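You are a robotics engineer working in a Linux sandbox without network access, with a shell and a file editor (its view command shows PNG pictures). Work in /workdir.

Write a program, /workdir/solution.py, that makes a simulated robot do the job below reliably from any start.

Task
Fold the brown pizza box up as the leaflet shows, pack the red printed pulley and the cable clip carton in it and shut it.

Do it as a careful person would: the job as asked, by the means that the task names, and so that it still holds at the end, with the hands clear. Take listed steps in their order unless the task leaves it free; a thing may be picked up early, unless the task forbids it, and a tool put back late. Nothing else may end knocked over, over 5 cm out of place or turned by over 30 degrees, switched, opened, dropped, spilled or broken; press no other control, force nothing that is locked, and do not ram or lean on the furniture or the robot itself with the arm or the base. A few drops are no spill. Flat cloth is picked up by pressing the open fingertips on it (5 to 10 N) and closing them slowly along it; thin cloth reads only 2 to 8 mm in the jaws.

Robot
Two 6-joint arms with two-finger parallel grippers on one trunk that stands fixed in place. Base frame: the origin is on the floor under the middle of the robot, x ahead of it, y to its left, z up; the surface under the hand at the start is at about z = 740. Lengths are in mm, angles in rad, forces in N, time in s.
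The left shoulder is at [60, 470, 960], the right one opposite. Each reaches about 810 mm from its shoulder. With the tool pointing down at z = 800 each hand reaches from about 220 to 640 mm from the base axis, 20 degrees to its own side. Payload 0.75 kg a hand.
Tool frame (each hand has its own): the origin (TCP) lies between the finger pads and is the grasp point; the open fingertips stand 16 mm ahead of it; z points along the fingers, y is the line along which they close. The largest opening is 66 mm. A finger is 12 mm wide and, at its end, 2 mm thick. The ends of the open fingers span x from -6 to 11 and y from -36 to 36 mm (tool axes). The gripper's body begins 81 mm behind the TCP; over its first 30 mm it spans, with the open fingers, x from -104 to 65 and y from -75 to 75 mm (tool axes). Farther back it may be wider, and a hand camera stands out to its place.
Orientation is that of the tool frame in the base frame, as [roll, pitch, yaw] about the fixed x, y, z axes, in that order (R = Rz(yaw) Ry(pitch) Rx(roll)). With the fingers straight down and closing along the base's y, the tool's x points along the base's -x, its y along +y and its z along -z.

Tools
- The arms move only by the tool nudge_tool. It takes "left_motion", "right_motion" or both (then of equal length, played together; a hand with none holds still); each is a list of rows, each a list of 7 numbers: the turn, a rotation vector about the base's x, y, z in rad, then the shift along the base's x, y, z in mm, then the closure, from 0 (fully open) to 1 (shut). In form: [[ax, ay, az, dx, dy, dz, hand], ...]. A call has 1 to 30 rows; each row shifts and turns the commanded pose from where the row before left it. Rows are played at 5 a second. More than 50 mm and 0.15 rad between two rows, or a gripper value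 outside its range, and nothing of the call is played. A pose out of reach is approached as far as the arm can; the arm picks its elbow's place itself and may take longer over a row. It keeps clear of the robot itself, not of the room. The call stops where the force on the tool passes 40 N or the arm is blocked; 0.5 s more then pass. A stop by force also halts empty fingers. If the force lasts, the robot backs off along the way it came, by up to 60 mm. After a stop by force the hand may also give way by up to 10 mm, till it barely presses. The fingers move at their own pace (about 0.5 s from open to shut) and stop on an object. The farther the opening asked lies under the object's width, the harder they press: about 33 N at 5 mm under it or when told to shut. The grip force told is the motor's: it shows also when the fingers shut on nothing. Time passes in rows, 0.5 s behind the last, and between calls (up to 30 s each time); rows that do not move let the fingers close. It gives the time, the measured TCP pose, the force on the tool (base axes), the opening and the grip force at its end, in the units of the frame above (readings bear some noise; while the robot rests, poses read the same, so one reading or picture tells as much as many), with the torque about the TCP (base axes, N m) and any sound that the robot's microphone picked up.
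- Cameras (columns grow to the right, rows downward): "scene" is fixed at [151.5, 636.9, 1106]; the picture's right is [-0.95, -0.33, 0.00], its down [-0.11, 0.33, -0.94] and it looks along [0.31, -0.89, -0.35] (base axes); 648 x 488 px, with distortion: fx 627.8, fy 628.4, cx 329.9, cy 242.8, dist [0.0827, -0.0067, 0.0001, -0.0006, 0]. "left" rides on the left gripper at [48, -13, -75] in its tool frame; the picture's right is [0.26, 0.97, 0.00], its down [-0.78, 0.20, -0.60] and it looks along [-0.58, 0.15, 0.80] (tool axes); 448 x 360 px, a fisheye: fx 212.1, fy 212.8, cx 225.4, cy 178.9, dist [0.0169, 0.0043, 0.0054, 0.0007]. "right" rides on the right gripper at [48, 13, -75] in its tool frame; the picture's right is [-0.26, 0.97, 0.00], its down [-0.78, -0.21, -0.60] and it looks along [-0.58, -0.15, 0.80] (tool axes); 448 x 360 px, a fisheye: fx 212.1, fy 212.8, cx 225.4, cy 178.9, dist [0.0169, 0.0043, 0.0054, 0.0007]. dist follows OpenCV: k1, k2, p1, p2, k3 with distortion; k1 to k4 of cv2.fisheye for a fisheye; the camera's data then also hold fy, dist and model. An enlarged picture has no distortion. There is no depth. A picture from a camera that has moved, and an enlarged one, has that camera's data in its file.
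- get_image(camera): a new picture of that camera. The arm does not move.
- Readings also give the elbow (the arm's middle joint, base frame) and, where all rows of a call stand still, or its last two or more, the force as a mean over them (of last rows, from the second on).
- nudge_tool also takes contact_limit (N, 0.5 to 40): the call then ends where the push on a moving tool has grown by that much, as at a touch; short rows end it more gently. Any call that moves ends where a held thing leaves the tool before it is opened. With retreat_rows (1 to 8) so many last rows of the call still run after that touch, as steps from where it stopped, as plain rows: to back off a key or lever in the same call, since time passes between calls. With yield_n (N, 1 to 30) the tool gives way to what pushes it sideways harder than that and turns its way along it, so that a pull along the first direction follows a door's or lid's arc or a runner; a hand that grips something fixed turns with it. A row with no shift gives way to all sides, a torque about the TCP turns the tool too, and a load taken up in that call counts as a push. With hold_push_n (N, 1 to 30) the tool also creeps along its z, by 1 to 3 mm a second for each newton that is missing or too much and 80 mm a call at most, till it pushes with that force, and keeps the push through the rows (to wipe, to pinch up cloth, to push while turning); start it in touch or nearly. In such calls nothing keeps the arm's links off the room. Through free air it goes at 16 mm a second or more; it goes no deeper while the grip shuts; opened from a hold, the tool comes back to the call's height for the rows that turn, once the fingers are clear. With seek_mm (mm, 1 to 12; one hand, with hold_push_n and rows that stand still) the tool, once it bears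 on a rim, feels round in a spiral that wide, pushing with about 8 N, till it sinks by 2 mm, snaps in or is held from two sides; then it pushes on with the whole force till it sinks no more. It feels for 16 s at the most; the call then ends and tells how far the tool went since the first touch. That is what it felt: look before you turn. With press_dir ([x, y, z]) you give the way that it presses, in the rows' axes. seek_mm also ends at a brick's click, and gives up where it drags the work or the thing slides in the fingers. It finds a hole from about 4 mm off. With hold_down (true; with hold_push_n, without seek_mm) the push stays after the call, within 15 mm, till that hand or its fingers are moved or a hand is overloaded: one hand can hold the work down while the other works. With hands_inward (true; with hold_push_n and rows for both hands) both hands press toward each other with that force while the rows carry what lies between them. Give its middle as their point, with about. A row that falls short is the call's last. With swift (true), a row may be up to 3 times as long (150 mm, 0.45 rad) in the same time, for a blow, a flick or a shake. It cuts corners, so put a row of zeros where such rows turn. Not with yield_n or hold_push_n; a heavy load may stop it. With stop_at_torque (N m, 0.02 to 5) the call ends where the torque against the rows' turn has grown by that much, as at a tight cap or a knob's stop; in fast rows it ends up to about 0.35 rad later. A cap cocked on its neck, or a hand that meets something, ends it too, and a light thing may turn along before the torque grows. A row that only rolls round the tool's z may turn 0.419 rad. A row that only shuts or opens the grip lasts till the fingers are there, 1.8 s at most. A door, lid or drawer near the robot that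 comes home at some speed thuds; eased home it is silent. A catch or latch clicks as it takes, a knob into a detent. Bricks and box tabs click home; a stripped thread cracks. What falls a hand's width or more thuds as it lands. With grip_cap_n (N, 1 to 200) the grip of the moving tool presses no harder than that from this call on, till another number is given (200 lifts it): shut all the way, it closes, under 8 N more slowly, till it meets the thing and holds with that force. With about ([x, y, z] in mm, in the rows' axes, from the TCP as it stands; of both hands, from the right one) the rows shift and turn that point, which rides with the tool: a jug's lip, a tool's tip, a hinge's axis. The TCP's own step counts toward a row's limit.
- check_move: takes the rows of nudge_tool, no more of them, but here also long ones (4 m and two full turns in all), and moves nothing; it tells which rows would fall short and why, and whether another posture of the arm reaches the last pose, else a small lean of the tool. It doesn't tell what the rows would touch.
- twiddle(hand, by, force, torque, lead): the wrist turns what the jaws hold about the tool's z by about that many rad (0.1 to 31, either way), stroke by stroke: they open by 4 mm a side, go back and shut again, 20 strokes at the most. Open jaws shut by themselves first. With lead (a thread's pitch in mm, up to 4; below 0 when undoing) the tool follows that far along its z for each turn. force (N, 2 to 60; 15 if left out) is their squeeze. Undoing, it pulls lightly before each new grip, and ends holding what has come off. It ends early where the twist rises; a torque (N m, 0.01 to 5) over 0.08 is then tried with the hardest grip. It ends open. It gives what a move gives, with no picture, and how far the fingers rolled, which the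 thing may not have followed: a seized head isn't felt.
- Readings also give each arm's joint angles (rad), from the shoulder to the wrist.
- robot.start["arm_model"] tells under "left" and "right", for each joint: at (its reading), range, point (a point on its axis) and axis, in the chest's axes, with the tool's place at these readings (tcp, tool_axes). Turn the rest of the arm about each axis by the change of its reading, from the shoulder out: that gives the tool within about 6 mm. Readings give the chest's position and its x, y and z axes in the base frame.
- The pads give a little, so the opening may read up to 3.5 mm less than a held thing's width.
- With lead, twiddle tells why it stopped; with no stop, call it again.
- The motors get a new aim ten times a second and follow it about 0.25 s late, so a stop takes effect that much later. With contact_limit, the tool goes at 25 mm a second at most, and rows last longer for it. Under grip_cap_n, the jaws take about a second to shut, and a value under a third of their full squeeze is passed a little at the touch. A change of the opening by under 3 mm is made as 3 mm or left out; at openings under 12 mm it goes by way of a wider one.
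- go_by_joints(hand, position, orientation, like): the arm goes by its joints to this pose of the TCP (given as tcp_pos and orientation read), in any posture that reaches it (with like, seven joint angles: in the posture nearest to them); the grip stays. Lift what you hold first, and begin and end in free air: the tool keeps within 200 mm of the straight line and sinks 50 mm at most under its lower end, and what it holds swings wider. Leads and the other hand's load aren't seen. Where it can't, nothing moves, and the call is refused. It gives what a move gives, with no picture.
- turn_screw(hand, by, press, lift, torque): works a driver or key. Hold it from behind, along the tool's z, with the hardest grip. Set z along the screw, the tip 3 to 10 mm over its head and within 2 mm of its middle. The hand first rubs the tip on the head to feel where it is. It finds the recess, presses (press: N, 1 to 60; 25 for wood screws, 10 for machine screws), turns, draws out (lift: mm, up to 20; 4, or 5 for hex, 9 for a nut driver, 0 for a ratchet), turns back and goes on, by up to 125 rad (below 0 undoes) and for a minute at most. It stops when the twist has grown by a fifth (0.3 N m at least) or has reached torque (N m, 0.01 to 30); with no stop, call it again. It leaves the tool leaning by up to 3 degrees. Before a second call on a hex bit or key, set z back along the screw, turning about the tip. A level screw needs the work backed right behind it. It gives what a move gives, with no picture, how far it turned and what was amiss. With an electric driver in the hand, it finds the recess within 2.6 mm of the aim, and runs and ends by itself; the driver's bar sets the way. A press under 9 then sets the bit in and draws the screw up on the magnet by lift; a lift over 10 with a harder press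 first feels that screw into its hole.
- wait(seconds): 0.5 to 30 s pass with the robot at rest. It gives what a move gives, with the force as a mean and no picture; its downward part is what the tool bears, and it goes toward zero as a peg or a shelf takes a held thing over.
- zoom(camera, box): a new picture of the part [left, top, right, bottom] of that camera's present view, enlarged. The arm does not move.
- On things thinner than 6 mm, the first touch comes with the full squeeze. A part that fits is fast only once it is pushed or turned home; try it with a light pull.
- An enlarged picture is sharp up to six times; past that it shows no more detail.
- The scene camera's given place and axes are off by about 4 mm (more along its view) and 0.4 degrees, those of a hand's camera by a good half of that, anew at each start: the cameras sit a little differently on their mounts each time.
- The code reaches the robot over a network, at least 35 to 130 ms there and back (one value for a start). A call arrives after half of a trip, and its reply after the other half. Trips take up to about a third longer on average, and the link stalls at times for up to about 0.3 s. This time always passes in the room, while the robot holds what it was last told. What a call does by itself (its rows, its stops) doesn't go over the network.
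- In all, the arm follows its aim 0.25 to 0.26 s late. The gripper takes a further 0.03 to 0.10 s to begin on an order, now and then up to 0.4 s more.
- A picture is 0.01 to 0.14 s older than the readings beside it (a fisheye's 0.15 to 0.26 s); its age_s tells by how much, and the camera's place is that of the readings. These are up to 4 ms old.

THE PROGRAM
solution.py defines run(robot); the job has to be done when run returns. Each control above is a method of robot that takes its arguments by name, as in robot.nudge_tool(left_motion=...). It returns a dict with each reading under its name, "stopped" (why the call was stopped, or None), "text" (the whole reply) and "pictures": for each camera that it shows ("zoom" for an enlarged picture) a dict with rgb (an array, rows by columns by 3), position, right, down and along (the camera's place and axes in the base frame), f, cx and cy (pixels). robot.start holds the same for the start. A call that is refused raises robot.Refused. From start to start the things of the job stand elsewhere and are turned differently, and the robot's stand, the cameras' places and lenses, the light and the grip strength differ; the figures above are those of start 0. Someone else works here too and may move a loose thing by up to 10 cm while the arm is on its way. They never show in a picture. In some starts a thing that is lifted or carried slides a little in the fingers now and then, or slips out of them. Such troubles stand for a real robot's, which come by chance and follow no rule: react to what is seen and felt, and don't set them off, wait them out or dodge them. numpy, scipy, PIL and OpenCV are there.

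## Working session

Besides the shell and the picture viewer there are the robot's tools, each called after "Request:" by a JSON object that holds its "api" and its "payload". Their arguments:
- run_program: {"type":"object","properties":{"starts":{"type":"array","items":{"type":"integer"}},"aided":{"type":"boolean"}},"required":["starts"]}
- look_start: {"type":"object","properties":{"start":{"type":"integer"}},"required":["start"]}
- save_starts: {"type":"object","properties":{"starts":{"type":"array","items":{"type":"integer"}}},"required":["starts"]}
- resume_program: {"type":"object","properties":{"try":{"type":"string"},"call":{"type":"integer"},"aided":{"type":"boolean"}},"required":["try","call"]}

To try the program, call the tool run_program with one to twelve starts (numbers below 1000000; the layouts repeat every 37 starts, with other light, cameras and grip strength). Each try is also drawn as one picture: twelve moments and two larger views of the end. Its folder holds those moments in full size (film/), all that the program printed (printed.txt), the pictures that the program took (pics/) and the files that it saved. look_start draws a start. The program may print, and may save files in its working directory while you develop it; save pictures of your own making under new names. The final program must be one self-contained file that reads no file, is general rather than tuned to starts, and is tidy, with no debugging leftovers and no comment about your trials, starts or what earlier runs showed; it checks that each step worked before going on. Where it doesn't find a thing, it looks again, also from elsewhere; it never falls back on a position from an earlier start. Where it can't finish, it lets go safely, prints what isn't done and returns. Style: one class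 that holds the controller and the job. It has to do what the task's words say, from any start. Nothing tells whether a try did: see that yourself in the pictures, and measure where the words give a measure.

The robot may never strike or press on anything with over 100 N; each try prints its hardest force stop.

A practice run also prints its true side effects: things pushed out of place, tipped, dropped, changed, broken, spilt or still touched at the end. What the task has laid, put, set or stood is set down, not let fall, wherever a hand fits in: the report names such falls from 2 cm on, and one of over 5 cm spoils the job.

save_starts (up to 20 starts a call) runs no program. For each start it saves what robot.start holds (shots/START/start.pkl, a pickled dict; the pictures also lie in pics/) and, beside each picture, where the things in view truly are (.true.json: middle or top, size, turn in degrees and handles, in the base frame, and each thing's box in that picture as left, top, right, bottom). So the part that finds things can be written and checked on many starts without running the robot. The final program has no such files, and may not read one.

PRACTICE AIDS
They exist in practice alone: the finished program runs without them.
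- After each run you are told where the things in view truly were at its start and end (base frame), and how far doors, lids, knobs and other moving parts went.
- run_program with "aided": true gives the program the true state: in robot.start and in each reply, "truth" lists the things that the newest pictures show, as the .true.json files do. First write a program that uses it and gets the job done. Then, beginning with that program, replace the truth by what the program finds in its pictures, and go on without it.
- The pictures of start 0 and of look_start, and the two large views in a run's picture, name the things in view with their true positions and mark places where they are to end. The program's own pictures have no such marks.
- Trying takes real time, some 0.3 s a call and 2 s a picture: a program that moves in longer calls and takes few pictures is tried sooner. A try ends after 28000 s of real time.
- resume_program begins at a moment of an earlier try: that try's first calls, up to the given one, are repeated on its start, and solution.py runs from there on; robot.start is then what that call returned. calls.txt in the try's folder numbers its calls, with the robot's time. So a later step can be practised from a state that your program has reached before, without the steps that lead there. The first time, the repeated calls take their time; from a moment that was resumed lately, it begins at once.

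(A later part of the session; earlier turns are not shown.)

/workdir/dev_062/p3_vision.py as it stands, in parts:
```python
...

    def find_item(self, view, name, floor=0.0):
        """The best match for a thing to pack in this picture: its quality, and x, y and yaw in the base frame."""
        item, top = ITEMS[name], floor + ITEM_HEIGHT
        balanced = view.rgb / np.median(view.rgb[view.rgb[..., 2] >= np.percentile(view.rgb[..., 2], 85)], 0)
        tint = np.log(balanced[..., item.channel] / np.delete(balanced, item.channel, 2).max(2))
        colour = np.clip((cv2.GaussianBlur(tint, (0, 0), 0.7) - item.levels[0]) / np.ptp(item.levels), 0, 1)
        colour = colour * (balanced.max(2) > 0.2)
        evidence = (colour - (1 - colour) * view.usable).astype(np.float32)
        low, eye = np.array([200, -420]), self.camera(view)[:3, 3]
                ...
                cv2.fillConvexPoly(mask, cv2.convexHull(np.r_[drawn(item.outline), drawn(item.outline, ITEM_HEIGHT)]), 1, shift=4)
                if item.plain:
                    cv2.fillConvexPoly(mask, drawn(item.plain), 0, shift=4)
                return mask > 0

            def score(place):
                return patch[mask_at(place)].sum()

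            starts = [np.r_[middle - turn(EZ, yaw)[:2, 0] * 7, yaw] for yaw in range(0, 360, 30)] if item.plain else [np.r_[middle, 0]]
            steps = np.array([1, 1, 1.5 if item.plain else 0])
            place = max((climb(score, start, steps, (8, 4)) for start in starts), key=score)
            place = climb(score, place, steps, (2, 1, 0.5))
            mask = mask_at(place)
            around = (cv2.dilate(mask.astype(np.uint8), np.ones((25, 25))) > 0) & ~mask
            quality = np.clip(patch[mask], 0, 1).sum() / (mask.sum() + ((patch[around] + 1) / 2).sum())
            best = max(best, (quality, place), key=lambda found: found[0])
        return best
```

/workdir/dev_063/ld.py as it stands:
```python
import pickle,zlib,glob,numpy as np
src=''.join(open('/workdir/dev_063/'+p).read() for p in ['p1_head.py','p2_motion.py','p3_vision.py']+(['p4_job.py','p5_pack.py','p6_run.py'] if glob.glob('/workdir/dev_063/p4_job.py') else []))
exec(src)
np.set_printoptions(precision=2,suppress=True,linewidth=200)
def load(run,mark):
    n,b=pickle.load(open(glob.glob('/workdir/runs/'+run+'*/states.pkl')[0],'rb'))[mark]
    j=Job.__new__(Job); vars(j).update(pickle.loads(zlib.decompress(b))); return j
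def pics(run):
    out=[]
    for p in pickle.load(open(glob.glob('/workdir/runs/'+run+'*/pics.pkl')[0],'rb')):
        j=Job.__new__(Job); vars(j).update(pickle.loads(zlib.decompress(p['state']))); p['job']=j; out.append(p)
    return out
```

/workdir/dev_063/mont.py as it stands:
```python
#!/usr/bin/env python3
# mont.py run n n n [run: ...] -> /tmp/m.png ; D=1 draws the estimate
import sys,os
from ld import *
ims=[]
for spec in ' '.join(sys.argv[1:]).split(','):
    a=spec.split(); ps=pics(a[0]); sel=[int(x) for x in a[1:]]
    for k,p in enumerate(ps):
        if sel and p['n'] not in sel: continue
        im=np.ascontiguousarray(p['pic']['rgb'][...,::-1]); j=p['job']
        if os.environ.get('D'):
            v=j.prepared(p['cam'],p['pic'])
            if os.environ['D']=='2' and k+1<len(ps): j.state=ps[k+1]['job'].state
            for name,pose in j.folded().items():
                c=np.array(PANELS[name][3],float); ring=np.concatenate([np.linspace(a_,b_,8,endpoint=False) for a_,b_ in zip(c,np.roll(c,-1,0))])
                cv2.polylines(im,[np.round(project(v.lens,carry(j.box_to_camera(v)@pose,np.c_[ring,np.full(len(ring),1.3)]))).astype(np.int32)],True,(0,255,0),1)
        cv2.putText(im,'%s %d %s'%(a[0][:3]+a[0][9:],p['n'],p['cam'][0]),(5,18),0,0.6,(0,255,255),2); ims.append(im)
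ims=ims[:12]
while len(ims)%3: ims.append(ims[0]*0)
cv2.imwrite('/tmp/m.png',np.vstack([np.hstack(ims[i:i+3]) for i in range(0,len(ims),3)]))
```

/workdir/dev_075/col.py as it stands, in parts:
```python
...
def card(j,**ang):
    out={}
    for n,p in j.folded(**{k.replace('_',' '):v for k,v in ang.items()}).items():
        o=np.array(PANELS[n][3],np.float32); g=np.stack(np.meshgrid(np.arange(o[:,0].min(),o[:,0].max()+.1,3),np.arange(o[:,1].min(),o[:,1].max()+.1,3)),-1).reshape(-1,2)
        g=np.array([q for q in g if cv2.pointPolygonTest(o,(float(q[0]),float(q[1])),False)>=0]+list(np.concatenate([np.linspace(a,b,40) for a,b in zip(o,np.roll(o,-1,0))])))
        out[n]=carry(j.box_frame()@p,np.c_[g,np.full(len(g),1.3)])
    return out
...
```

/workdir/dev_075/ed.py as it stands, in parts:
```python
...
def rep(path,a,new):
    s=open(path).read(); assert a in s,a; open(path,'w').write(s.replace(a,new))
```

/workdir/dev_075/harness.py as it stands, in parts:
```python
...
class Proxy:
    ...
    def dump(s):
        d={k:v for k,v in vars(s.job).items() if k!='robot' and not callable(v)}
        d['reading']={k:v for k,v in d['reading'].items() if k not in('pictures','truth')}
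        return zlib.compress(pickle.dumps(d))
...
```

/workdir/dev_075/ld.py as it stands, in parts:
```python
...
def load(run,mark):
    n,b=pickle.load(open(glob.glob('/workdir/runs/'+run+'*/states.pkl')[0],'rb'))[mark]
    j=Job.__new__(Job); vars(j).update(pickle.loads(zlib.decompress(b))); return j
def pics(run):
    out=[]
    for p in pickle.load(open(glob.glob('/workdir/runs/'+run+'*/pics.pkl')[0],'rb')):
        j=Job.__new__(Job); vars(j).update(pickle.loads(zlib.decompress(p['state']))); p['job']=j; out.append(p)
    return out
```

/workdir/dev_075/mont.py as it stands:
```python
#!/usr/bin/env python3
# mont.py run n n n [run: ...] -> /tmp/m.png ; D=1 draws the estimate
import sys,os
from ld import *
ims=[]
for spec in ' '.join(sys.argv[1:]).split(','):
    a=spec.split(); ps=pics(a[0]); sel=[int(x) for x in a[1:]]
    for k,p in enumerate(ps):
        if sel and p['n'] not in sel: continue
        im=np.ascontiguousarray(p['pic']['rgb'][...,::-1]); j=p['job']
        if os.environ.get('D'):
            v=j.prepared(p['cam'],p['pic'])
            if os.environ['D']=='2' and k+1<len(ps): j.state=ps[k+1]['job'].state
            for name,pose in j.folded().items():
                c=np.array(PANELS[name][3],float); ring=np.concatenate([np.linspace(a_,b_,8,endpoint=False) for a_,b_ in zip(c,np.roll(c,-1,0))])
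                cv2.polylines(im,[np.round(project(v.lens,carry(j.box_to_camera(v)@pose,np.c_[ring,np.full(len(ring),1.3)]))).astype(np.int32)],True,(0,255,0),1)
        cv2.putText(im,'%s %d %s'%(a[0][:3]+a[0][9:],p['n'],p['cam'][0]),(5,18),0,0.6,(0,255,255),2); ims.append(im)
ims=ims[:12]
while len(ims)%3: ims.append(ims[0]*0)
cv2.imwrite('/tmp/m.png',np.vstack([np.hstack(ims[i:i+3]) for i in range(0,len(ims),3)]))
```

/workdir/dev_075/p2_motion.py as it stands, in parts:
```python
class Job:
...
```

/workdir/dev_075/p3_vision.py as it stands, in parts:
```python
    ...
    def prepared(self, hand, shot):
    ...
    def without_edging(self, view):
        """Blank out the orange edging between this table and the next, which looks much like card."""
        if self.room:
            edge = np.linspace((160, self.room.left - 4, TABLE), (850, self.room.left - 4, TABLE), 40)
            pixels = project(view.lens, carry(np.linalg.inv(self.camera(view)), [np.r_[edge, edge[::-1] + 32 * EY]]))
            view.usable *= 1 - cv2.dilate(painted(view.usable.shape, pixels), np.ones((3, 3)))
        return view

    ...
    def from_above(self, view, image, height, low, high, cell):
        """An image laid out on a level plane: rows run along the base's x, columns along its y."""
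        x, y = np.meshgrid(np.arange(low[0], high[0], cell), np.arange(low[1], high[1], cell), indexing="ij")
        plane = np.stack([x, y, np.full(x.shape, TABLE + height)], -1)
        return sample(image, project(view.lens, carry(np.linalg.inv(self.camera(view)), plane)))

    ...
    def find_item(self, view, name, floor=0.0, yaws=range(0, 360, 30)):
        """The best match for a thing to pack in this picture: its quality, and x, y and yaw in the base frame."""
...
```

```bash
cd /workdir; ./cl 075_start51 445 482 200; cat dev/p5_pack.py; for d in runs/075_start*; do echo $d $(grep -o "touch . err.*" $d/log.txt | awk '{printf "%s%s ", $2, $4}'); done
```

```text
#445 735s L[-184 172 158] lag[-1 2 -2] F[3 6 -1] w66
#446 736s
#447 pic left
 item carton 0.77 [533 188 138] ([509.0, 203.0, 748], -132.0, 0)
#448 737s R[194 169 160] lag[-2 2 -0] F[-1 3 0] w66
#449 738s
#450 pic right
 item carton 0.72 [512 207 321] ([509.0, 203.0, 748], -132.0, 0)
#451 743s L[-164 182 79] lag[1 2 2] F[0 0 2] w66
#452 744s
#453 pic left
 item carton 0.74 [531 186 136] ([509.0, 203.0, 748], -132.0, 0)
#454 746s L[-162 173 75] lag[2 -4 -2] F[0 0 1] w66
#455 747s
#456 pic left
 item carton 0.75 [532 188 138] ([509.0, 203.0, 748], -132.0, 0)
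#457 748s L[-186 195 29] lag[-5 2 1] F[1 0 2] w66
#458 750s L[-181 195 18] lag[0 2 13] F[-5 -8 22] w66
#459 754s L[-179 200 18] lag[2 6 13] F[-1 -2 16] w0
!! TROUBLE pack carton: the left hand has no proper hold of the carton
#460 755s L[-179 200 18] lag[2 6 14] F[-2 -3 15] w0 R[194 167 157] lag[-2 0 -3] F[-4 4 -0] w66
#461 756s R[195 167 156] lag[-2 0 -4] F[-3 3 0] w66
#462 757s R[207 147 204] lag[2 -3 -3] F[-1 1 -3] w66
#463 759s L[-177 201 19] lag[4 7 14] F[1 1 15] w14
#464 760s L[-181 193 50] lag[1 1 -5] F[1 3 -3] w14
#465 761s L[-181 193 99] lag[1 1 -6] F[1 1 -3] w14
#466 762s L[-180 193 150] lag[1 1 -5] F[0 1 -3] w14
#467 764s L[-179 194 202] lag[2 2 -3] F[-4 -7 -2] w14
#468 768s L[-219 114 261] lag[4 3 1] F[4 7 1] w66
#469 769s R[237 107 259] lag[1 1 -1] F[3 -4 -2] w66
#470 770s
#471 pic left
#472 pic right
 fit l 0.9 [343 0 -90]
 fit r 0.9 [342 4 -90]
 judged 0 cover 0.52
#473 772s L[-186 164 162] lag[1 -4 2] F[0 1 2] w66
#474 773s
#475 pic left
 item carton 0.76 [532 192 318] ([528.0, 185.0, 748], -132.0, 0)
#476 775s R[195 165 160] lag[1 -4 -0] F[-1 0 1] w66
#477 776s
#478 pic right
 item carton 0.76 [534 195 320] ([528.0, 185.0, 748], -132.0, 0)
#479 781s L[-178 179 78] lag[-2 1 1] F[0 0 1] w66
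#480 782s
#481 pic left
 item carton 0.87 [530 188 318] ([528.0, 185.0, 748], -132.0, 0)
#482 783s L[-168 171 76] lag[1 -2 -1] F[0 1 2] w66

    # ------------------------------------------------------------------ packing

    def park(self, hand, x=510, y=190, z=160, lean=20):
        """Hold a hand over its own side of the table, with its camera toward the middle."""
        side = OUTWARD[hand]
        self.move({hand: [self.aim((x, side * y, z), attitude(-90 * side, -lean, 0.5 * side * lean), SPAN, base=GROUND)]}, free=True)

    def search(self, name):
        """Look for a thing from one place after another, also in the box."""
        for place in ((), (self.state[0], -30, 120, 8), (570, 220, 170, 25), (440, 140, 190, 6), (360, 200, 190, 6), (540, 310, 190, 10)):
            found = []
            for hand in HANDS:
                self.park(hand, *place)
                found.append(self.find_item(self.picture(hand), name))
                if place:
                    self.park(hand)
            quality, place = max(found, key=lambda match: match[0])
            if quality > 0.5:
                return place
        raise Trouble(f"the {name} is nowhere to be seen")

    def close_look(self, name, hand, place, rotation):
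        """Hover near a thing and find it anew; None if it is not there."""
        hover = self.aim(rotation @ (22, 0, -60) + (*place[:2], ITEM_HEIGHT), rotation, SPAN, base=GROUND)
        self.move({hand: [raised(hover, 45), hover]}, free=True)
        quality, seen = self.find_item(self.picture(hand), name, yaws=place[2] + np.arange(-30, 31, 30))
        least = 0.3 if self.in_box(place) else 0.55
        return seen if quality > least and np.linalg.norm(seen[:2] - place[:2]) < 40 else None

    def in_box(self, place):
        return np.abs(carry(np.linalg.inv(self.box_frame()), (*place[:2], 0))[:2]).max() < 75

    def reaching(self, hand, place):
        """An attitude in the base frame that leans toward the shoulder as far as it takes to reach a place."""
        way = -self.to_shoulder(hand, place)
        lean = np.interp(np.linalg.norm(way), [580, 722], [6, 42.5])
        return turn(EZ, np.degrees(np.arctan2(way[1], way[0]))) @ attitude(0, -lean)

    def draw(self, name, hand, place, target):
        """Press on a thing and slide it to a target at which the hand can take it from straight above."""
        way = self.to_shoulder(hand, place)
        place = self.close_look(name, hand, place, self.reaching(hand, place[:2] + 45 * unit(way)))
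        if place is None:
            return None
        off_middle = unit(way) * np.clip(np.linalg.norm(way) - 720, 0, 12)
        path = np.linspace(place[:2], target, int(np.linalg.norm(target - place[:2]) / 10) + 2) + off_middle
        first, pull = self.reaching(hand, path[0]), np.r_[2 * unit(target - place[:2]), -6]
        top = ITEM_HEIGHT + CARD * self.in_box(place)
        self.move({hand: [self.aim((*path[0], top + z), first, base=GROUND) for z in (28, 10)]}, free=True)
        height, track = self.touch_down(hand, top, 6), []
        for point in path[1:]:
            rotation = self.reaching(hand, point)
            z = height + 5 * (abs(rotation[2, 0]) - abs(first[2, 0]))
            track.append(self.aim((*point, z), rotation, push=pull, base=GROUND))
        self.move({hand: track + [self.aim((*path[-1], z + up), rotation, push=-down * EZ, base=GROUND)
                                  for up, down in ((0, 4), (6, 0), (60, 0))]})
        return np.r_[target, place[2]]

    def put_in(self, name, hand, place):
        """Take a thing from straight above and set it down on the box's floor; tells whether it is seen there."""
        item = ITEMS[name]
        for _ in range(2):
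            place = self.close_look(name, hand, place, attitude(place[2] % 180 - 90 if item.plain else 0))
            if place is None:
                return False
        grip, inside = attitude(place[2] % 180 - 90 if item.plain else 0), attitude(90)

        def at(z, width, stride=45.0):
            return self.aim((*place[:2], z + CARD * self.in_box(place)), grip, width, stride=stride, base=GROUND)

        self.move({hand: [at(45, SPAN), at(28, SPAN)]}, free=True)
        self.move({hand: [at(5, SPAN, 8)] * 3}, free=True)
        self.move({hand: [at(5, 0)] * 6}, grip_cap_n=20)
        self.check_grip(hand, item.width, "the " + name)
        width = self.opening(hand)
        self.move({hand: [at(20, 0, 8), at(75, 0, 20), self.aim((0, item.slot, 75), inside, stride=25)]}, free=True)
        self.move({hand: [self.aim((0, item.slot, 18), inside, stride=15)]}, free=True)
        self.move({hand: [self.aim((0, item.slot, 3 + CARD), inside, stride=4, push=-2 * EZ)] * 2})
        self.move({hand: [self.shifted(hand, width=width + 14)] * 3 + [self.shifted(hand, (0, 0, 100), width + 14, 20),
                                                                     self.aim((0, item.slot + 15, 110), inside, SPAN)]},
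                  free=True, grip_cap_n=200)
        quality, place = self.find_item(self.picture(hand), name, CARD)
        self.park(hand)
        return quality > 0.4 and self.in_box(place)
runs/075_start45 l2.0 r-0.0 r0.2 l0.1 l-0.5 l1.3 r0.2 r-0.0 l1.0 l1.1 l-0.5 l0.2 l1.5 r-0.4 r-0.7 l1.6 r0.5 r0.8 l1.9 r-0.1 r-0.1 l2.2 r0.3 l-0.2 l0.8
runs/075_start46 l3.1 r1.8 r0.6 l1.3 l1.5 l2.4 r1.0 r0.5 l2.4 l1.9 l1.7 l2.4 l2.4 l3.0 r0.0 r0.2 l2.3 r0.0 r0.3 l2.7 r-0.4 r-0.3 l2.7 r0.5 r-0.3 l2.0
runs/075_start47 l0.5 r0.7 r-0.3 l-1.2 l-1.0 l0.3 r0.2 r-0.7 l-0.1 l-0.2 l-2.2 l-0.7 l-1.3 r-1.3 r-0.4 l-1.1 r-0.1 r-0.1 l-0.9 r-0.4 r-0.2 l0.6 l0.3 l1.1
runs/075_start48 l1.1 r0.9 l1.1 r1.2 r1.1 l0.4 l0.3 l0.6 r0.8 r1.3 l1.2 l1.3 l0.0 l1.5 l0.9 r0.0 r-0.1 l0.9 r1.4 r1.6 l1.0 r0.5 r0.3 l3.2 l2.2 l1.8 l0.7
runs/075_start49 l2.8 r2.7 l1.9 r2.0 r-2.0 l-0.0 l0.2 l0.3 r-0.4 r-0.5 l0.4 l0.5 l0.4 r1.0 l-0.8 l1.2 l1.7 r-0.9 r-0.7 l2.0 r0.4 r0.4 l1.7 r0.5 r0.8 l2.9 r2.0 l1.6 l0.9
runs/075_start50 l3.8 r1.2 l2.2 r0.3 r0.3 l1.1 l0.8 l1.3 r0.2 r-0.6 l1.4 l1.3 l1.5 l3.5 l2.5 l3.1 r-1.7 r1.2 l3.7 r-0.3 r-0.2 l3.6 r-0.6 r-0.6 l4.9 r-0.4 l2.8 l3.1
runs/075_start51 l1.9 r2.3 l0.7 r1.4 r1.5 l-0.0 l-0.0 l1.0 r1.0 l0.9 r1.5 r1.8 l1.0 l0.8 l-0.1 l1.3 l1.6 r-0.8 r-0.7 l1.7 l1.3 l1.2 l1.5 r1.1 r0.8 l1.8 r0.5 r0.8 l2.4 l-15.7 r2.2 l1.6
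runs/075_start52 l1.4 r2.6 r2.3 l-0.4 l-0.4 l1.0 r1.6 r2.0 l0.9 l1.2 l-0.5 l1.5 l0.9 r-1.5 r-1.6 l0.9 r1.3 r1.6 l0.9 r0.2 r0.2 l2.6 l2.0 l2.0
runs/075_start53 l0.4 r2.4 l0.2 r2.1 r1.7 l-0.2 l-0.3 l0.0 r2.4 r1.6 l-0.1 l-0.4 l-1.0 l0.4 l-1.6 r0.4 r0.7 l-1.6 r1.0 r1.0 l-1.3 r0.4 r0.7 l1.4 r0.6 l1.2 l1.7
runs/075_start54 l2.0 r3.1 l0.6 r2.6 r2.9 l-1.1 l-0.7 l-0.1 r2.6 r2.9 l-0.1 l-0.3 l-1.3 l0.0 l-1.1 r0.6 r0.7 l-0.1 r1.4 r1.6 l0.0 r1.3 r1.5 l2.4 l-0.4 r2.1 l0.9
runs/075_start55 l-3.1 r2.5 l0.0 r2.0 r1.0 l-0.5 l-0.2 l1.0 r1.1 r1.8 l0.9 l1.0 l-0.6 l0.7 l-0.3 r0.0 r-0.2 l-0.5 r1.3 r1.5 l-0.3 r0.7 r0.4 l1.7 r-1.3 l2.5 l0.8
runs/075_start56 l1.5 r0.6 l0.4 r0.8 r-0.6 l-0.7 l-0.9 l0.9 r0.5 r-0.6 l0.8 l1.0 l-0.7 l-0.2 l0.7 r-0.8 r-0.9 l0.2 r-0.6 r-0.2 l0.4 r-0.1 r0.0 l1.0 l-0.9 l-0.4 l-0.6
```

```bash
cd /workdir; ./cl 075_start51 424 446 200; cd dev; python3 mont.py "075_start51 447 450 453 456 475 481"; grep -n "def find_item" -A62 p3_vision.py
```

```text
#424 706s
#425 pic left
 item carton 0.75 [597 156 -29] ([594.0, 149.0, 748], -119.0, 0)
#426 709s R[195 164 161] lag[-2 -2 1] F[2 -4 -0] w66
#427 710s
#428 pic right
 item carton 0.74 [598 152 330] ([594.0, 149.0, 748], -119.0, 0)
#429 713s L[-159 235 78] lag[4 1 3] F[0 0 2] w66
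#430 714s
#431 pic left
 item carton 0.82 [596 155 -29] ([594.0, 149.0, 748], -119.0, 0)
#432 715s L[-143 255 26] lag[4 -2 -1] F[0 -1 2] w0
#433 716s L[-147 254 12] lag[0 -2 -8] F[-1 -2 1] w0
#434 717s L[-148 254 11] lag[0 -3 -8] F[-1 1 1] w0
#435 718s L[-148 252 7] lag[0 -4 -10] F[0 -2 2] w0
#436 719s L[-148 253 6] lag[0 -4 -8] F[1 1 2] w0
#437 720s L[-148 253 5] lag[-1 -4 -7] F[-1 0 3] w0
#438 720s L[-148 253 4] lag[-1 -4 -7] F[-2 -3 4] w0
#439 721s L[-148 253 4] lag[-1 -4 -5] F[-3 -5 9] w0
#440 723s L[-148 253 4] lag[0 0 0] F[5 5 5] w0
 touch l err -15.7
#441 726s L[-149 174 60] lag[0 1 -3] F[1 1 -3] w0
#442 729s L[-133 163 79] lag[-2 1 2] F[0 0 1] w66
#443 730s
#444 pic left
 item carton 0.87 [510 207 -41] ([509.0, 203.0, 748], -132.0, 0)
#445 735s L[-184 172 158] lag[-1 2 -2] F[3 6 -1] w66
#446 736s
290:    def find_item(self, view, name, floor=0.0, yaws=range(0, 360, 30)):
291-        """The best match for a thing to pack in this picture: its quality, and x, y and yaw in the base frame."""
292-        item, top = ITEMS[name], floor + ITEM_HEIGHT
293-        balanced = view.rgb / np.median(view.rgb[view.rgb[..., 2] >= np.percentile(view.rgb[..., 2], 85)], 0)
294-        tint = np.log(balanced[..., item.channel] / np.delete(balanced, item.channel, 2).max(2))
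295-        glare = np.interp(balanced[..., item.channel], [0.85, 1.0], [1.0, 2.0])
296-        colour = np.clip((cv2.GaussianBlur(tint * glare, (0, 0), 0.7) - item.levels[0]) / np.ptp(item.levels), 0, 1)
297-        colour = colour * (balanced.max(2) > 0.2)
298-        evidence = (colour - (1 - colour) * view.usable).astype(np.float32)
299-        brown = (np.log(balanced[..., 0] / balanced[..., 2]) > 0.22) * view.usable
300-        low, eye = np.array([200, -420]), self.camera(view)[:3, 3]
301-        blobs = cv2.connectedComponentsWithStats((self.from_above(view, evidence, top, low, (780, self.room.left), 2) > 0.2).astype(np.uint8))
302-        best = (0.0, None)
303-        for area, middle in zip(blobs[2][1:, cv2.CC_STAT_AREA] * 4, blobs[3][1:, ::-1] * 2 + low):
304-            if not 300 < area < 7000:
305-                continue
306-            corner = middle - 90
307-            patch, card = (self.from_above(view, image, top, corner, corner + 179.5, 1) for image in (evidence, brown))
308-            patch = cv2.morphologyEx(patch, cv2.MORPH_CLOSE, np.ones((5, 5)))
309-
310-            def masks_at(place):
311-                """Where the thing would show its colour, and where it would be white."""
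312-                def drawn(outline, depth=0.0):
313-                    points = np.array(outline) @ turn(EZ, place[2])[:2, :2].T + place[:2]
314-                    points = points + (eye[:2] - points) * depth / (eye[2] - TABLE - top + depth)
315-                    return np.round((points - corner)[:, ::-1] * 16).astype(np.int32)
316-
317-                mask = np.zeros(patch.shape, np.uint8)
318-                cv2.fillConvexPoly(mask, cv2.convexHull(np.r_[drawn(item.outline), drawn(item.outline, ITEM_HEIGHT)]), 1, shift=4)
319-                if item.plain:
320-                    cv2.fillConvexPoly(mask, drawn(item.plain), 2, shift=4)
321-                return mask == 1, mask == 2
322-
323-            def score(place):
324-                coloured, white = masks_at(place)
325-                return patch[coloured].sum() - 0.3 * card[white].sum()
326-
327-            starts = [np.r_[middle - turn(EZ, yaw)[:2, 0] * 7, yaw] for yaw in yaws] if item.plain else [np.r_[middle, 0]]
328-            steps = np.array([1, 1, 1.5 if item.plain else 0])
329-            place = max((climb(score, start, steps, (8, 4)) for start in starts), key=score)
330-            place = climb(score, place, steps, (2, 1, 0.5))
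331-            mask = masks_at(place)[0]
332-            around = (cv2.dilate(mask.astype(np.uint8), np.ones((25, 25))) > 0) & ~mask
333-            quality = np.clip(patch[mask], 0, 1).sum() / (mask.sum() + ((patch[around] + 1) / 2).sum())
334-            best = max(best, (quality, place), key=lambda found: found[0])
335-        return best
```

View /tmp/m.png

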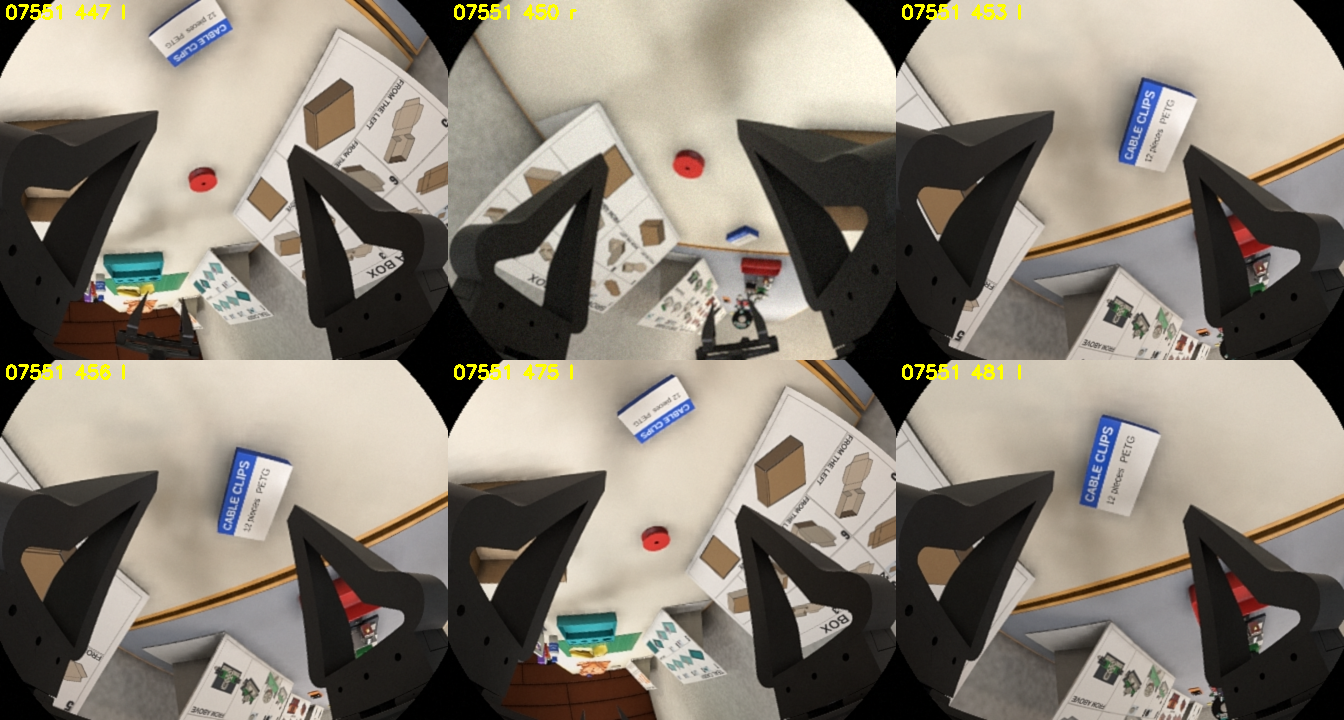

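```bash
cd /workdir/dev; cat t16.py; cat ld.py; cat full.py; sed -n 1,75p p3_vision.py
```

```text
# item finder on saved pictures: quality of true and false finds
from ld import *
import sys,re
from multiprocessing import Pool
def one(run):
    log=open(glob.glob('/workdir/runs/'+run+'*/log.txt')[0]).read()
    want={int(m.group(1)):m.group(2) for m in re.finditer(r'#(\d+) pic[^\n]*\n  item (\w+)',log)}
    out=[];T={}
    for p in pics(run):
        for t in p['truth'] or []: T[t['name']]=t
        if p['n'] not in want or len(out)>22: continue
        name=want[p['n']]; j=p['job']; v=j.prepared(p['cam'],p['pic'])
        t=T['cable clip carton' if name=='carton' else 'red printed pulley']; c=np.array(t['centre'])
        q,pl=j.find_item(v,name,2.6 if c[2]>750 else 0.)
        err=np.linalg.norm(pl[:2]-c[:2]) if pl is not None else 999
        out.append('%s%d:%.2f%s'%(name[0],p['n'],q,'' if err<12 else '(%d)'%err))
    return run[3:]+' '+' '.join(out)
if __name__=='__main__':
    with Pool(2) as P: print('\n'.join(P.map(one,[f.split('/')[-1] for f in sorted(glob.glob('/workdir/runs/%s*'%sys.argv[1]))])))
import pickle,zlib,glob,numpy as np
src=''.join(open('/workdir/dev/'+p).read() for p in ['p1_head.py','p2_motion.py','p3_vision.py']+(['p4_job.py','p5_pack.py','p6_run.py'] if glob.glob('/workdir/dev/p4_job.py') else []))
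exec(src)
np.set_printoptions(precision=2,suppress=True,linewidth=200)
def load(run,mark):
    n,b=pickle.load(open(glob.glob('/workdir/runs/'+run+'*/states.pkl')[0],'rb'))[mark]
    j=Job.__new__(Job); vars(j).update(pickle.loads(zlib.decompress(b))); return j
def pics(run):
    out=[]
    for p in pickle.load(open(glob.glob('/workdir/runs/'+run+'*/pics.pkl')[0],'rb')):
        j=Job.__new__(Job); vars(j).update(pickle.loads(zlib.decompress(p['state']))); p['job']=j; out.append(p)
    return out
CALL_LIMIT=220 if RESUME else 750; SIM_LIMIT=1100
FIRST=globals().get('FIRST',0); LAST=globals().get('LAST',99)
def instrument(j,P):
    import builtins
    AB=lambda n:{v:k for k,v in NAMES.items()}[n]
    fit0=Job.fit_box
    def fit_box(self,view,reach=12):
        P.flush()
        sh=fit0(self,view,reach); P.log('  fit',view.hand[0],round(sh,2),self.state[:3],' '.join('%s=%.0f'%(AB(k),self.angle(k)) for k in CREASE if abs(self.angle(k))>1.5)); return sh
    Job.fit_box=fit_box
    g0=Job.gauge
    def gauge(self,view,panel,angles):
        r=g0(self,view,panel,angles); P.log('  gauge',AB(panel),round(r[0]),round(r[1],2)); return r
    Job.gauge=gauge
    f0=Job.find_item
    def find_item(self,view,name,floor=0.,**k):
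        r=f0(self,view,name,floor,**k); t=[t for k,t in P.truth.items() if k in('cable clip carton','red printed pulley') and name in k]
        P.log('  item',name,round(r[0],2),r[1],t and (t[0]['centre'],t[0]['yaw'],t[0]['tilt'])); return r
    Job.find_item=find_item
    t0=Job.touch_down
    def touch_down(self,hand,height,push,finger=0):
        z=t0(self,hand,height,push,finger); P.log('  touch',hand[0],'err %.1f'%(z-height-abs(self.arms[hand].goal[2,0])*8.5)); return z
    Job.touch_down=touch_down
    c0=Job.judge
    def judge(self,views,guesses,yaws=()):
        P.flush()
        r=c0(self,views,guesses,yaws); P.log('  judged',r,'cover %.2f'%self.coverage(views)(self.state[:3])); return r
    Job.judge=judge
    m0=Job.move
    def move(self,*a,**k):
        try: return m0(self,*a,**k)
        finally: P.flush()
    Job.move=move
    if globals().get('DBG'):
        p0=Job.press_on
        def press_on(self,tracks):
            p0(self,tracks); self.picture('left')
        Job.press_on=press_on
    if globals().get('DROP'):
        cg0=Job.check_grip; todo={'the carton':(45,-45,20),'the pulley':(-50,50,0)}
        def check_grip(self,hand,width,thing):
            cg0(self,hand,width,thing)
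            if thing in todo:
                x,y,yaw=todo.pop(thing)
                self.move({hand:[self.shifted(hand,(0,0,70),stride=15),self.aim((x,y,75),attitude(90+yaw),stride=25)]})
                self.move({hand:[self.shifted(hand,width=66)]*3})
                raise Slip('dropped on purpose')
        Job.check_grip=check_grip
    globals()['print']=lambda *a,**k: builtins.print(*a,**k) if k else (P.log('!! TROUBLE',*a),builtins.print(*a))
def experiment(j,P):
    instrument(j,P)
    if not RESUME:
        for h in HANDS: j.fit_fingers(j.prepared(h,j.reading['pictures'][h]))
    for k,(what,*step) in enumerate(j.steps()):
        if k<(RESUME[2] if RESUME else 0) or k>LAST: continue
        P.mark('s%d'%k); P.log('== step',k,what)
        j.attempt(*step)
        if k==0: P.log('== room',j.room)
    P.mark('end')

    # ------------------------------------------------------------------ seeing

    def start_estimate(self):
        self.state = np.zeros(47)
        hand = [0.006, 0.008, 0.008, 0.025, 0.025, 0.06] + [2.5] * 3 + [0.004] * 3
        self.spread = np.diag(np.array([1, 1, 1] + [0.05] * 14 + hand + hand + [1] * 6, float) ** 2)

    def joint_offsets(self, hand):
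        return self.state[OFFSETS[hand]]

    def box_frame(self, state=None):
        x, y, yaw = (self.state if state is None else state)[:3]
        return frame(turn(EZ, yaw), (x, y, TABLE))

    def angle(self, panel):
        return self.state[CREASE[panel]]

    def loosen(self, indices, sigmas):
        """Admit that these numbers of the estimate may have changed."""
        indices = np.arange(len(self.state))[indices]
        self.spread[indices, indices] += np.square(sigmas)

    def expect(self, angles, sigma):
        """Take creases to stand at about these angles from now on."""
        for panel, angle in angles.items():
            index = CREASE[panel]
            self.spread[index], self.spread[:, index] = 0, 0
            self.state[index], self.spread[index, index] = angle, sigma ** 2

    def folded(self, state=None, **angles):
        """For each panel, the transform from the flat blank to its place in the box frame."""
        state, poses = self.state if state is None else state, {"floor": np.eye(4)}
        for name, index in CREASE.items():
            parent, crease, axis, _ = PANELS[name]
            rotation, point = turn(axis, angles.get(name, state[index])), np.array([*crease, CARD / 2])
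            poses[name] = poses[parent] @ frame(rotation, point - rotation @ point)
        return poses

    def picture(self, hand):
        """A picture of a hand's camera, with what the fits need of it. Pictures lag, so the arms settle first."""
        if not self.settled:
            self.dwell(0.5)
        shot = self.robot.get_image(camera=hand)["pictures"][hand]
        return self.without_edging(self.prepared(hand, shot))

    def prepared(self, hand, shot):
        rgb = shot["rgb"].astype(np.float32) + 4
        bright = rgb.max(2)
        dark = (cv2.GaussianBlur(bright, (0, 0), 1) < 0.36 * np.percentile(bright, 80)).astype(np.uint8)
        dark = cv2.dilate(cv2.morphologyEx(dark, cv2.MORPH_OPEN, np.ones((5, 5))), np.ones((5, 5)))
        axes = Rotation.from_matrix(np.column_stack([shot["right"], shot["down"], shot["along"]])).as_matrix()
        tool = self.read_pose(hand)
        return SimpleNamespace(
            hand=hand, lens=shot, rgb=rgb, tool=tool, mount=np.linalg.inv(tool) @ frame(axes, shot["position"]),
            jacobian=self.forward(hand, self.read_joints(hand))[1], width=self.opening(hand),
            brown=cv2.GaussianBlur(np.log(rgb[..., 0] / rgb[..., 2]), (0, 0), 0.8),
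            light=cv2.GaussianBlur(np.log(rgb.mean(2)), (0, 0), 0.6), usable=(1 - dark).astype(np.float32))

    def without_edging(self, view):
        """Blank out the orange edging between this table and the next, which looks much like card."""
        if self.room:
            edge = np.linspace((160, self.room.left - 4, TABLE), (850, self.room.left - 4, TABLE), 40)
            pixels = project(view.lens, carry(np.linalg.inv(self.camera(view)), [np.r_[edge, edge[::-1] + 32 * EY]]))
            view.usable *= 1 - cv2.dilate(painted(view.usable.shape, pixels), np.ones((3, 3)))
        return view

    def camera(self, view, state=None):
        """The camera's true pose in the base frame."""
        state = self.state if state is None else state
        tool = nudged(view.tool, view.jacobian @ state[OFFSETS[view.hand]] + state[PLAY])
        return tool @ nudged(view.mount, state[MOUNT[view.hand]])

    def box_to_camera(self, view, state=None):
        return np.linalg.inv(self.camera(view, state)) @ self.box_frame(state)
```

```bash
cd /workdir/dev; ls ../runs | sed 's/_start.*//' | uniq -c | tail -22 | tr '\n' ' '; cat > t28.py <<'E'
# carton finder over many runs: errors
from ld import *
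import sys,re,os
from multiprocessing import Pool
def collect(run):
    log=open(glob.glob('/workdir/runs/'+run+'*/log.txt')[0]).read()
    want={int(m.group(1)):m.group(2) for m in re.finditer(r'#(\d+) pic[^\n]*\n  item (\w+)',log)}
    out=[];T={}
    for p in pics(run):
        for t in p['truth'] or []: T[t['name']]=t
        fresh={t['name'] for t in p['truth'] or []}
        if want.get(p['n'])!='carton' or 'cable clip carton' not in fresh: continue
        out.append((run,p['n'],p['cam'],p['pic'],vars(p['job']),T['cable clip carton']))
    return out[:14]
def one(a):
    run,n,cam,pic,d,t=a
    j=Job.__new__(Job); vars(j).update(d); v=j.without_edging(j.prepared(cam,pic)); c=np.array(t['centre'])
    q,pl=j.find_item(v,'carton',2.6 if c[2]>750 else 0.)
    return run,n,cam,q,(np.linalg.norm(pl[:2]-c[:2]) if pl is not None else 999),c[2]>750
if __name__=='__main__':
    if not os.path.exists('/tmp/cartons.pkl'):
        L=[]
        for pre in sys.argv[1:]:
            for f in sorted(glob.glob('/workdir/runs/%s*'%pre)):
                try: L+=collect(f.split('/')[-1])
                except Exception as e: print(f,repr(e)[:60])
        pickle.dump(L,open('/tmp/cartons.pkl','wb'))
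    L=pickle.load(open('/tmp/cartons.pkl','rb'))
    with Pool(2) as P: R=P.map(one,L)
    E=np.array([r[4] for r in R]); Q=np.array([r[3] for r in R])
    print(len(R),'median err',np.median(E).round(1),'90%',np.percentile(E,90).round(1),'bad with q>.5:',((E>13)&(Q>.5)).sum(),'weak',(Q<=.5).sum())
    print(' '.join('%s#%d%s%s:q%.2f,e%d'%(r[0].replace('_start','/'),r[1],r[2][0],'B'*r[5],r[3],r[4]) for r in R if r[4]>13 or r[3]<=.5))
E
time python3 t28.py 06 07
```

```text
      1 054       1 055       1 056       1 057       4 058       8 059       8 060       1 061      10 062      12 063       1 064       1 065       1 066       1 067       1 068       1 069       1 070       1 071       1 072       1 073       1 074      12 075 376 median err 5.1 90% 16.5 bad with q>.5: 28 weak 41Traceback (most recent call last):
  File "/workdir/dev/t28.py", line 32, in <module>
    print(' '.join('%s#%d%s%s:q%.2f,e%d'%(r[0].replace('_start','/'),r[1],r[2][0],'B'*r[5],r[3],r[4]) for r in R if r[4]>13 or r[3]<=.5))
          ~~~~~~~~^^^^^^^^^^^^^^^^^^^^^^^^^^^^^^^^^^^^^^^^^^^^^^^^^^^^^^^^^^^^^^^^^^^^^^^^^^^^^^^^^^^^^^^^^^^^^^^^^^^^^^^^^^^^^^^^^^^^^^
  File "/workdir/dev/t28.py", line 32, in <genexpr>
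    print(' '.join('%s#%d%s%s:q%.2f,e%d'%(r[0].replace('_start','/'),r[1],r[2][0],'B'*r[5],r[3],r[4]) for r in R if r[4]>13 or r[3]<=.5))
                                                                                  ~~~^~~~~
TypeError: can't multiply sequence by non-int of type 'numpy.bool'

real	0m21.262s
user	0m35.970s
sys	0m2.017s
```

```bash
cd /workdir/dev; sed -i "s/'B'\*r\[5\]/'B'*int(r[5])/" t28.py; python3 t28.py
```

```text
376 median err 5.1 90% 16.5 bad with q>.5: 28 weak 41
060/1#315l:q0.37,e3 060/2#289l:q0.81,e33 060/3#279l:q0.68,e15 060/3#281r:q0.65,e16 060/5#295r:q0.28,e3 060/5#303r:q0.76,e31 060/6#290l:q0.58,e20 060/6#292r:q0.17,e9 060/6#294l:q0.61,e17 060/6#296r:q0.91,e18 060/6#300l:q0.56,e24 060/6#302r:q0.00,e999 060/6#306r:q0.90,e17 060/7#286l:q0.73,e13 060/7#288r:q0.00,e999 060/8#292r:q0.38,e8 060/9#278r:q0.14,e13 062/10#292l:q0.73,e18 062/10#294r:q0.72,e14 062/11#345l:q0.78,e35 062/12#310l:q0.76,e14 062/16#283l:q0.58,e16 063/17#377l:q0.76,e25 063/39#335l:q0.80,e29 063/44#326r:q0.20,e6 063/44#379l:q0.84,e13 064/44#326r:q0.26,e2 064/44#343l:q0.41,e5 064/44#361l:q0.35,e4 065/44#326r:q0.25,e3 065/44#343l:q0.41,e4 065/44#360l:q0.40,e5 066/44#326r:q0.28,e2 067/44#326r:q0.23,e4 067/44#342l:q0.37,e4 067/44#361l:q0.40,e5 068/44#326r:q0.23,e4 072/42#313l:q0.86,e17 072/42#347lB:q0.00,e999 072/42#350rB:q0.00,e999 072/42#353lB:q0.00,e999 072/42#356rB:q0.00,e999 072/42#359lB:q0.00,e999 072/42#362rB:q0.00,e999 072/42#365lB:q0.53,e13 072/42#368rB:q0.12,e6 072/42#371lB:q0.24,e7 073/42#313l:q0.86,e18 073/42#347lB:q0.00,e999 073/42#350rB:q0.00,e999 073/42#357rB:q0.45,e3 073/42#361lB:q0.00,e999 073/42#365rB:q0.00,e999 073/42#369lB:q0.00,e999 073/42#373rB:q0.00,e999 073/42#377lB:q0.73,e16 074/42#313l:q0.87,e22 074/42#347lB:q0.00,e999 074/42#350rB:q0.00,e999 074/42#357rB:q0.47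,e2 074/42#361lB:q0.00,e999 074/42#365rB:q0.00,e999 074/42#369lB:q0.00,e999 074/42#373rB:q0.00,e999 074/42#377lB:q0.67,e15 075/46#334l:q0.80,e15 075/47#307l:q0.73,e17 075/51#447l:q0.77,e28 075/54#327l:q0.81,e26
```

```bash
cd /workdir/dev; cp p3_vision.py /tmp/p3_keep.py; cat ed.py; python3 - <<'E'
from ed import *
rep('p3_vision.py','def find_item(self, view, name, floor=0.0, yaws=range(0, 360, 30)):','def find_item(self, view, name, floor=0.0):')
rep('p3_vision.py','for yaw in yaws] if item.plain','for yaw in range(0, 360, 30)] if item.plain')
rep('p3_vision.py','''            patch, card = (self.from_above(view, image, top, corner, corner + 179.5, 1) for image in (evidence, brown))
            patch = cv2.morphologyEx(patch, cv2.MORPH_CLOSE, np.ones((5, 5)))
''','''            patch, card, light = (self.from_above(view, image, top, corner, corner + 179.5, 1) for image in (evidence, brown, view.light))
            patch = cv2.morphologyEx(patch, cv2.MORPH_CLOSE, np.ones((5, 5)))
            ink = np.clip(cv2.morphologyEx(light, cv2.MORPH_BLACKHAT, np.ones((7, 7))), 0, CAP) * (patch < -0.9)
''')
rep('p3_vision.py','patch[coloured].sum() - 0.3 * card[white].sum()','patch[coloured].sum() + (WEIGHT * ink - 0.3 * card)[white].sum()')
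rep('p5_pack.py',', name, yaws=place[2] + np.arange(-30, 31, 30))',', name)')
E
cp p3_vision.py /tmp/p3_ink.py
for cw in "0.15 1" "0.15 3" "0.3 2" "0.08 6"; do set -- $cw; sed "s/CAP/$1/;s/WEIGHT/$2/" /tmp/p3_ink.py > p3_vision.py; echo == $cw; python3 t28.py | sed 's/[^ ]*q0.[0-4][^ ]*//g;s/[^ ]*q0.50[^ ]*//g' | tr -s ' '; done
```

```text
def sub(path,a,b,new):
    s=open(path).read(); i=s.index(a); k=s.index(b,i) if b else len(s); open(path,'w').write(s[:i]+new+s[k:])
def rep(path,a,new):
    s=open(path).read(); assert a in s,a; open(path,'w').write(s.replace(a,new))
== 0.15 1
376 median err 4.9 90% 13.9 bad with q>.5: 21 weak 41
 060/3#279l:q0.68,e15 060/3#281r:q0.65,e16 060/6#290l:q0.58,e20 060/6#294l:q0.61,e17 060/6#296r:q0.91,e18 060/6#300l:q0.56,e24 060/6#306r:q0.90,e17 060/7#286l:q0.73,e13 062/10#292l:q0.73,e18 062/10#294r:q0.72,e14 062/12#310l:q0.76,e14 062/16#283l:q0.58,e16 063/44#379l:q0.84,e13 072/42#313l:q0.86,e17 072/42#365lB:q0.53,e13 073/42#313l:q0.86,e18 073/42#377lB:q0.73,e16 074/42#313l:q0.87,e22 074/42#377lB:q0.67,e15 075/46#334l:q0.80,e15 075/47#307l:q0.73,e17
== 0.15 3
376 median err 5.0 90% 13.9 bad with q>.5: 22 weak 41
 060/3#279l:q0.68,e15 060/3#281r:q0.65,e16 060/6#290l:q0.58,e20 060/6#294l:q0.61,e17 060/6#296r:q0.91,e18 060/6#300l:q0.56,e24 060/6#306r:q0.90,e17 060/7#286l:q0.73,e13 062/10#292l:q0.73,e18 062/10#294r:q0.71,e14 062/11#367l:q0.71,e13 062/12#310l:q0.76,e14 062/16#283l:q0.58,e16 063/44#379l:q0.84,e13 072/42#313l:q0.86,e17 072/42#365lB:q0.53,e13 073/42#313l:q0.86,e18 073/42#377lB:q0.73,e16 074/42#313l:q0.87,e22 074/42#377lB:q0.68,e15 075/46#334l:q0.80,e15 075/47#307l:q0.73,e17
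== 0.3 2
376 median err 4.9 90% 13.9 bad with q>.5: 21 weak 41
 060/3#279l:q0.68,e15 060/3#281r:q0.65,e16 060/6#290l:q0.58,e20 060/6#294l:q0.61,e17 060/6#296r:q0.91,e18 060/6#300l:q0.56,e24 060/6#306r:q0.90,e17 060/7#286l:q0.73,e13 062/10#292l:q0.73,e18 062/10#294r:q0.72,e14 062/12#310l:q0.76,e14 062/16#283l:q0.58,e16 063/44#379l:q0.84,e13 072/42#313l:q0.86,e17 072/42#365lB:q0.53,e13 073/42#313l:q0.86,e18 073/42#377lB:q0.73,e16 074/42#313l:q0.87,e22 074/42#377lB:q0.67,e15 075/46#334l:q0.80,e15 075/47#307l:q0.73,e17
== 0.08 6
376 median err 5.0 90% 14.0 bad with q>.5: 22 weak 41
 060/3#279l:q0.68,e15 060/3#281r:q0.65,e16 060/6#290l:q0.58,e20 060/6#294l:q0.61,e17 060/6#296r:q0.91,e18 060/6#300l:q0.56,e24 060/6#306r:q0.90,e17 060/7#286l:q0.73,e13 062/10#292l:q0.73,e18 062/10#294r:q0.72,e14 062/11#367l:q0.71,e13 062/12#310l:q0.76,e14 062/16#283l:q0.58,e16 063/44#379l:q0.84,e13 072/42#313l:q0.86,e17 072/42#365lB:q0.53,e13 073/42#313l:q0.86,e18 073/42#377lB:q0.73,e15 074/42#313l:q0.87,e22 074/42#377lB:q0.68,e15 075/46#334l:q0.80,e15 075/47#307l:q0.73,e17
```

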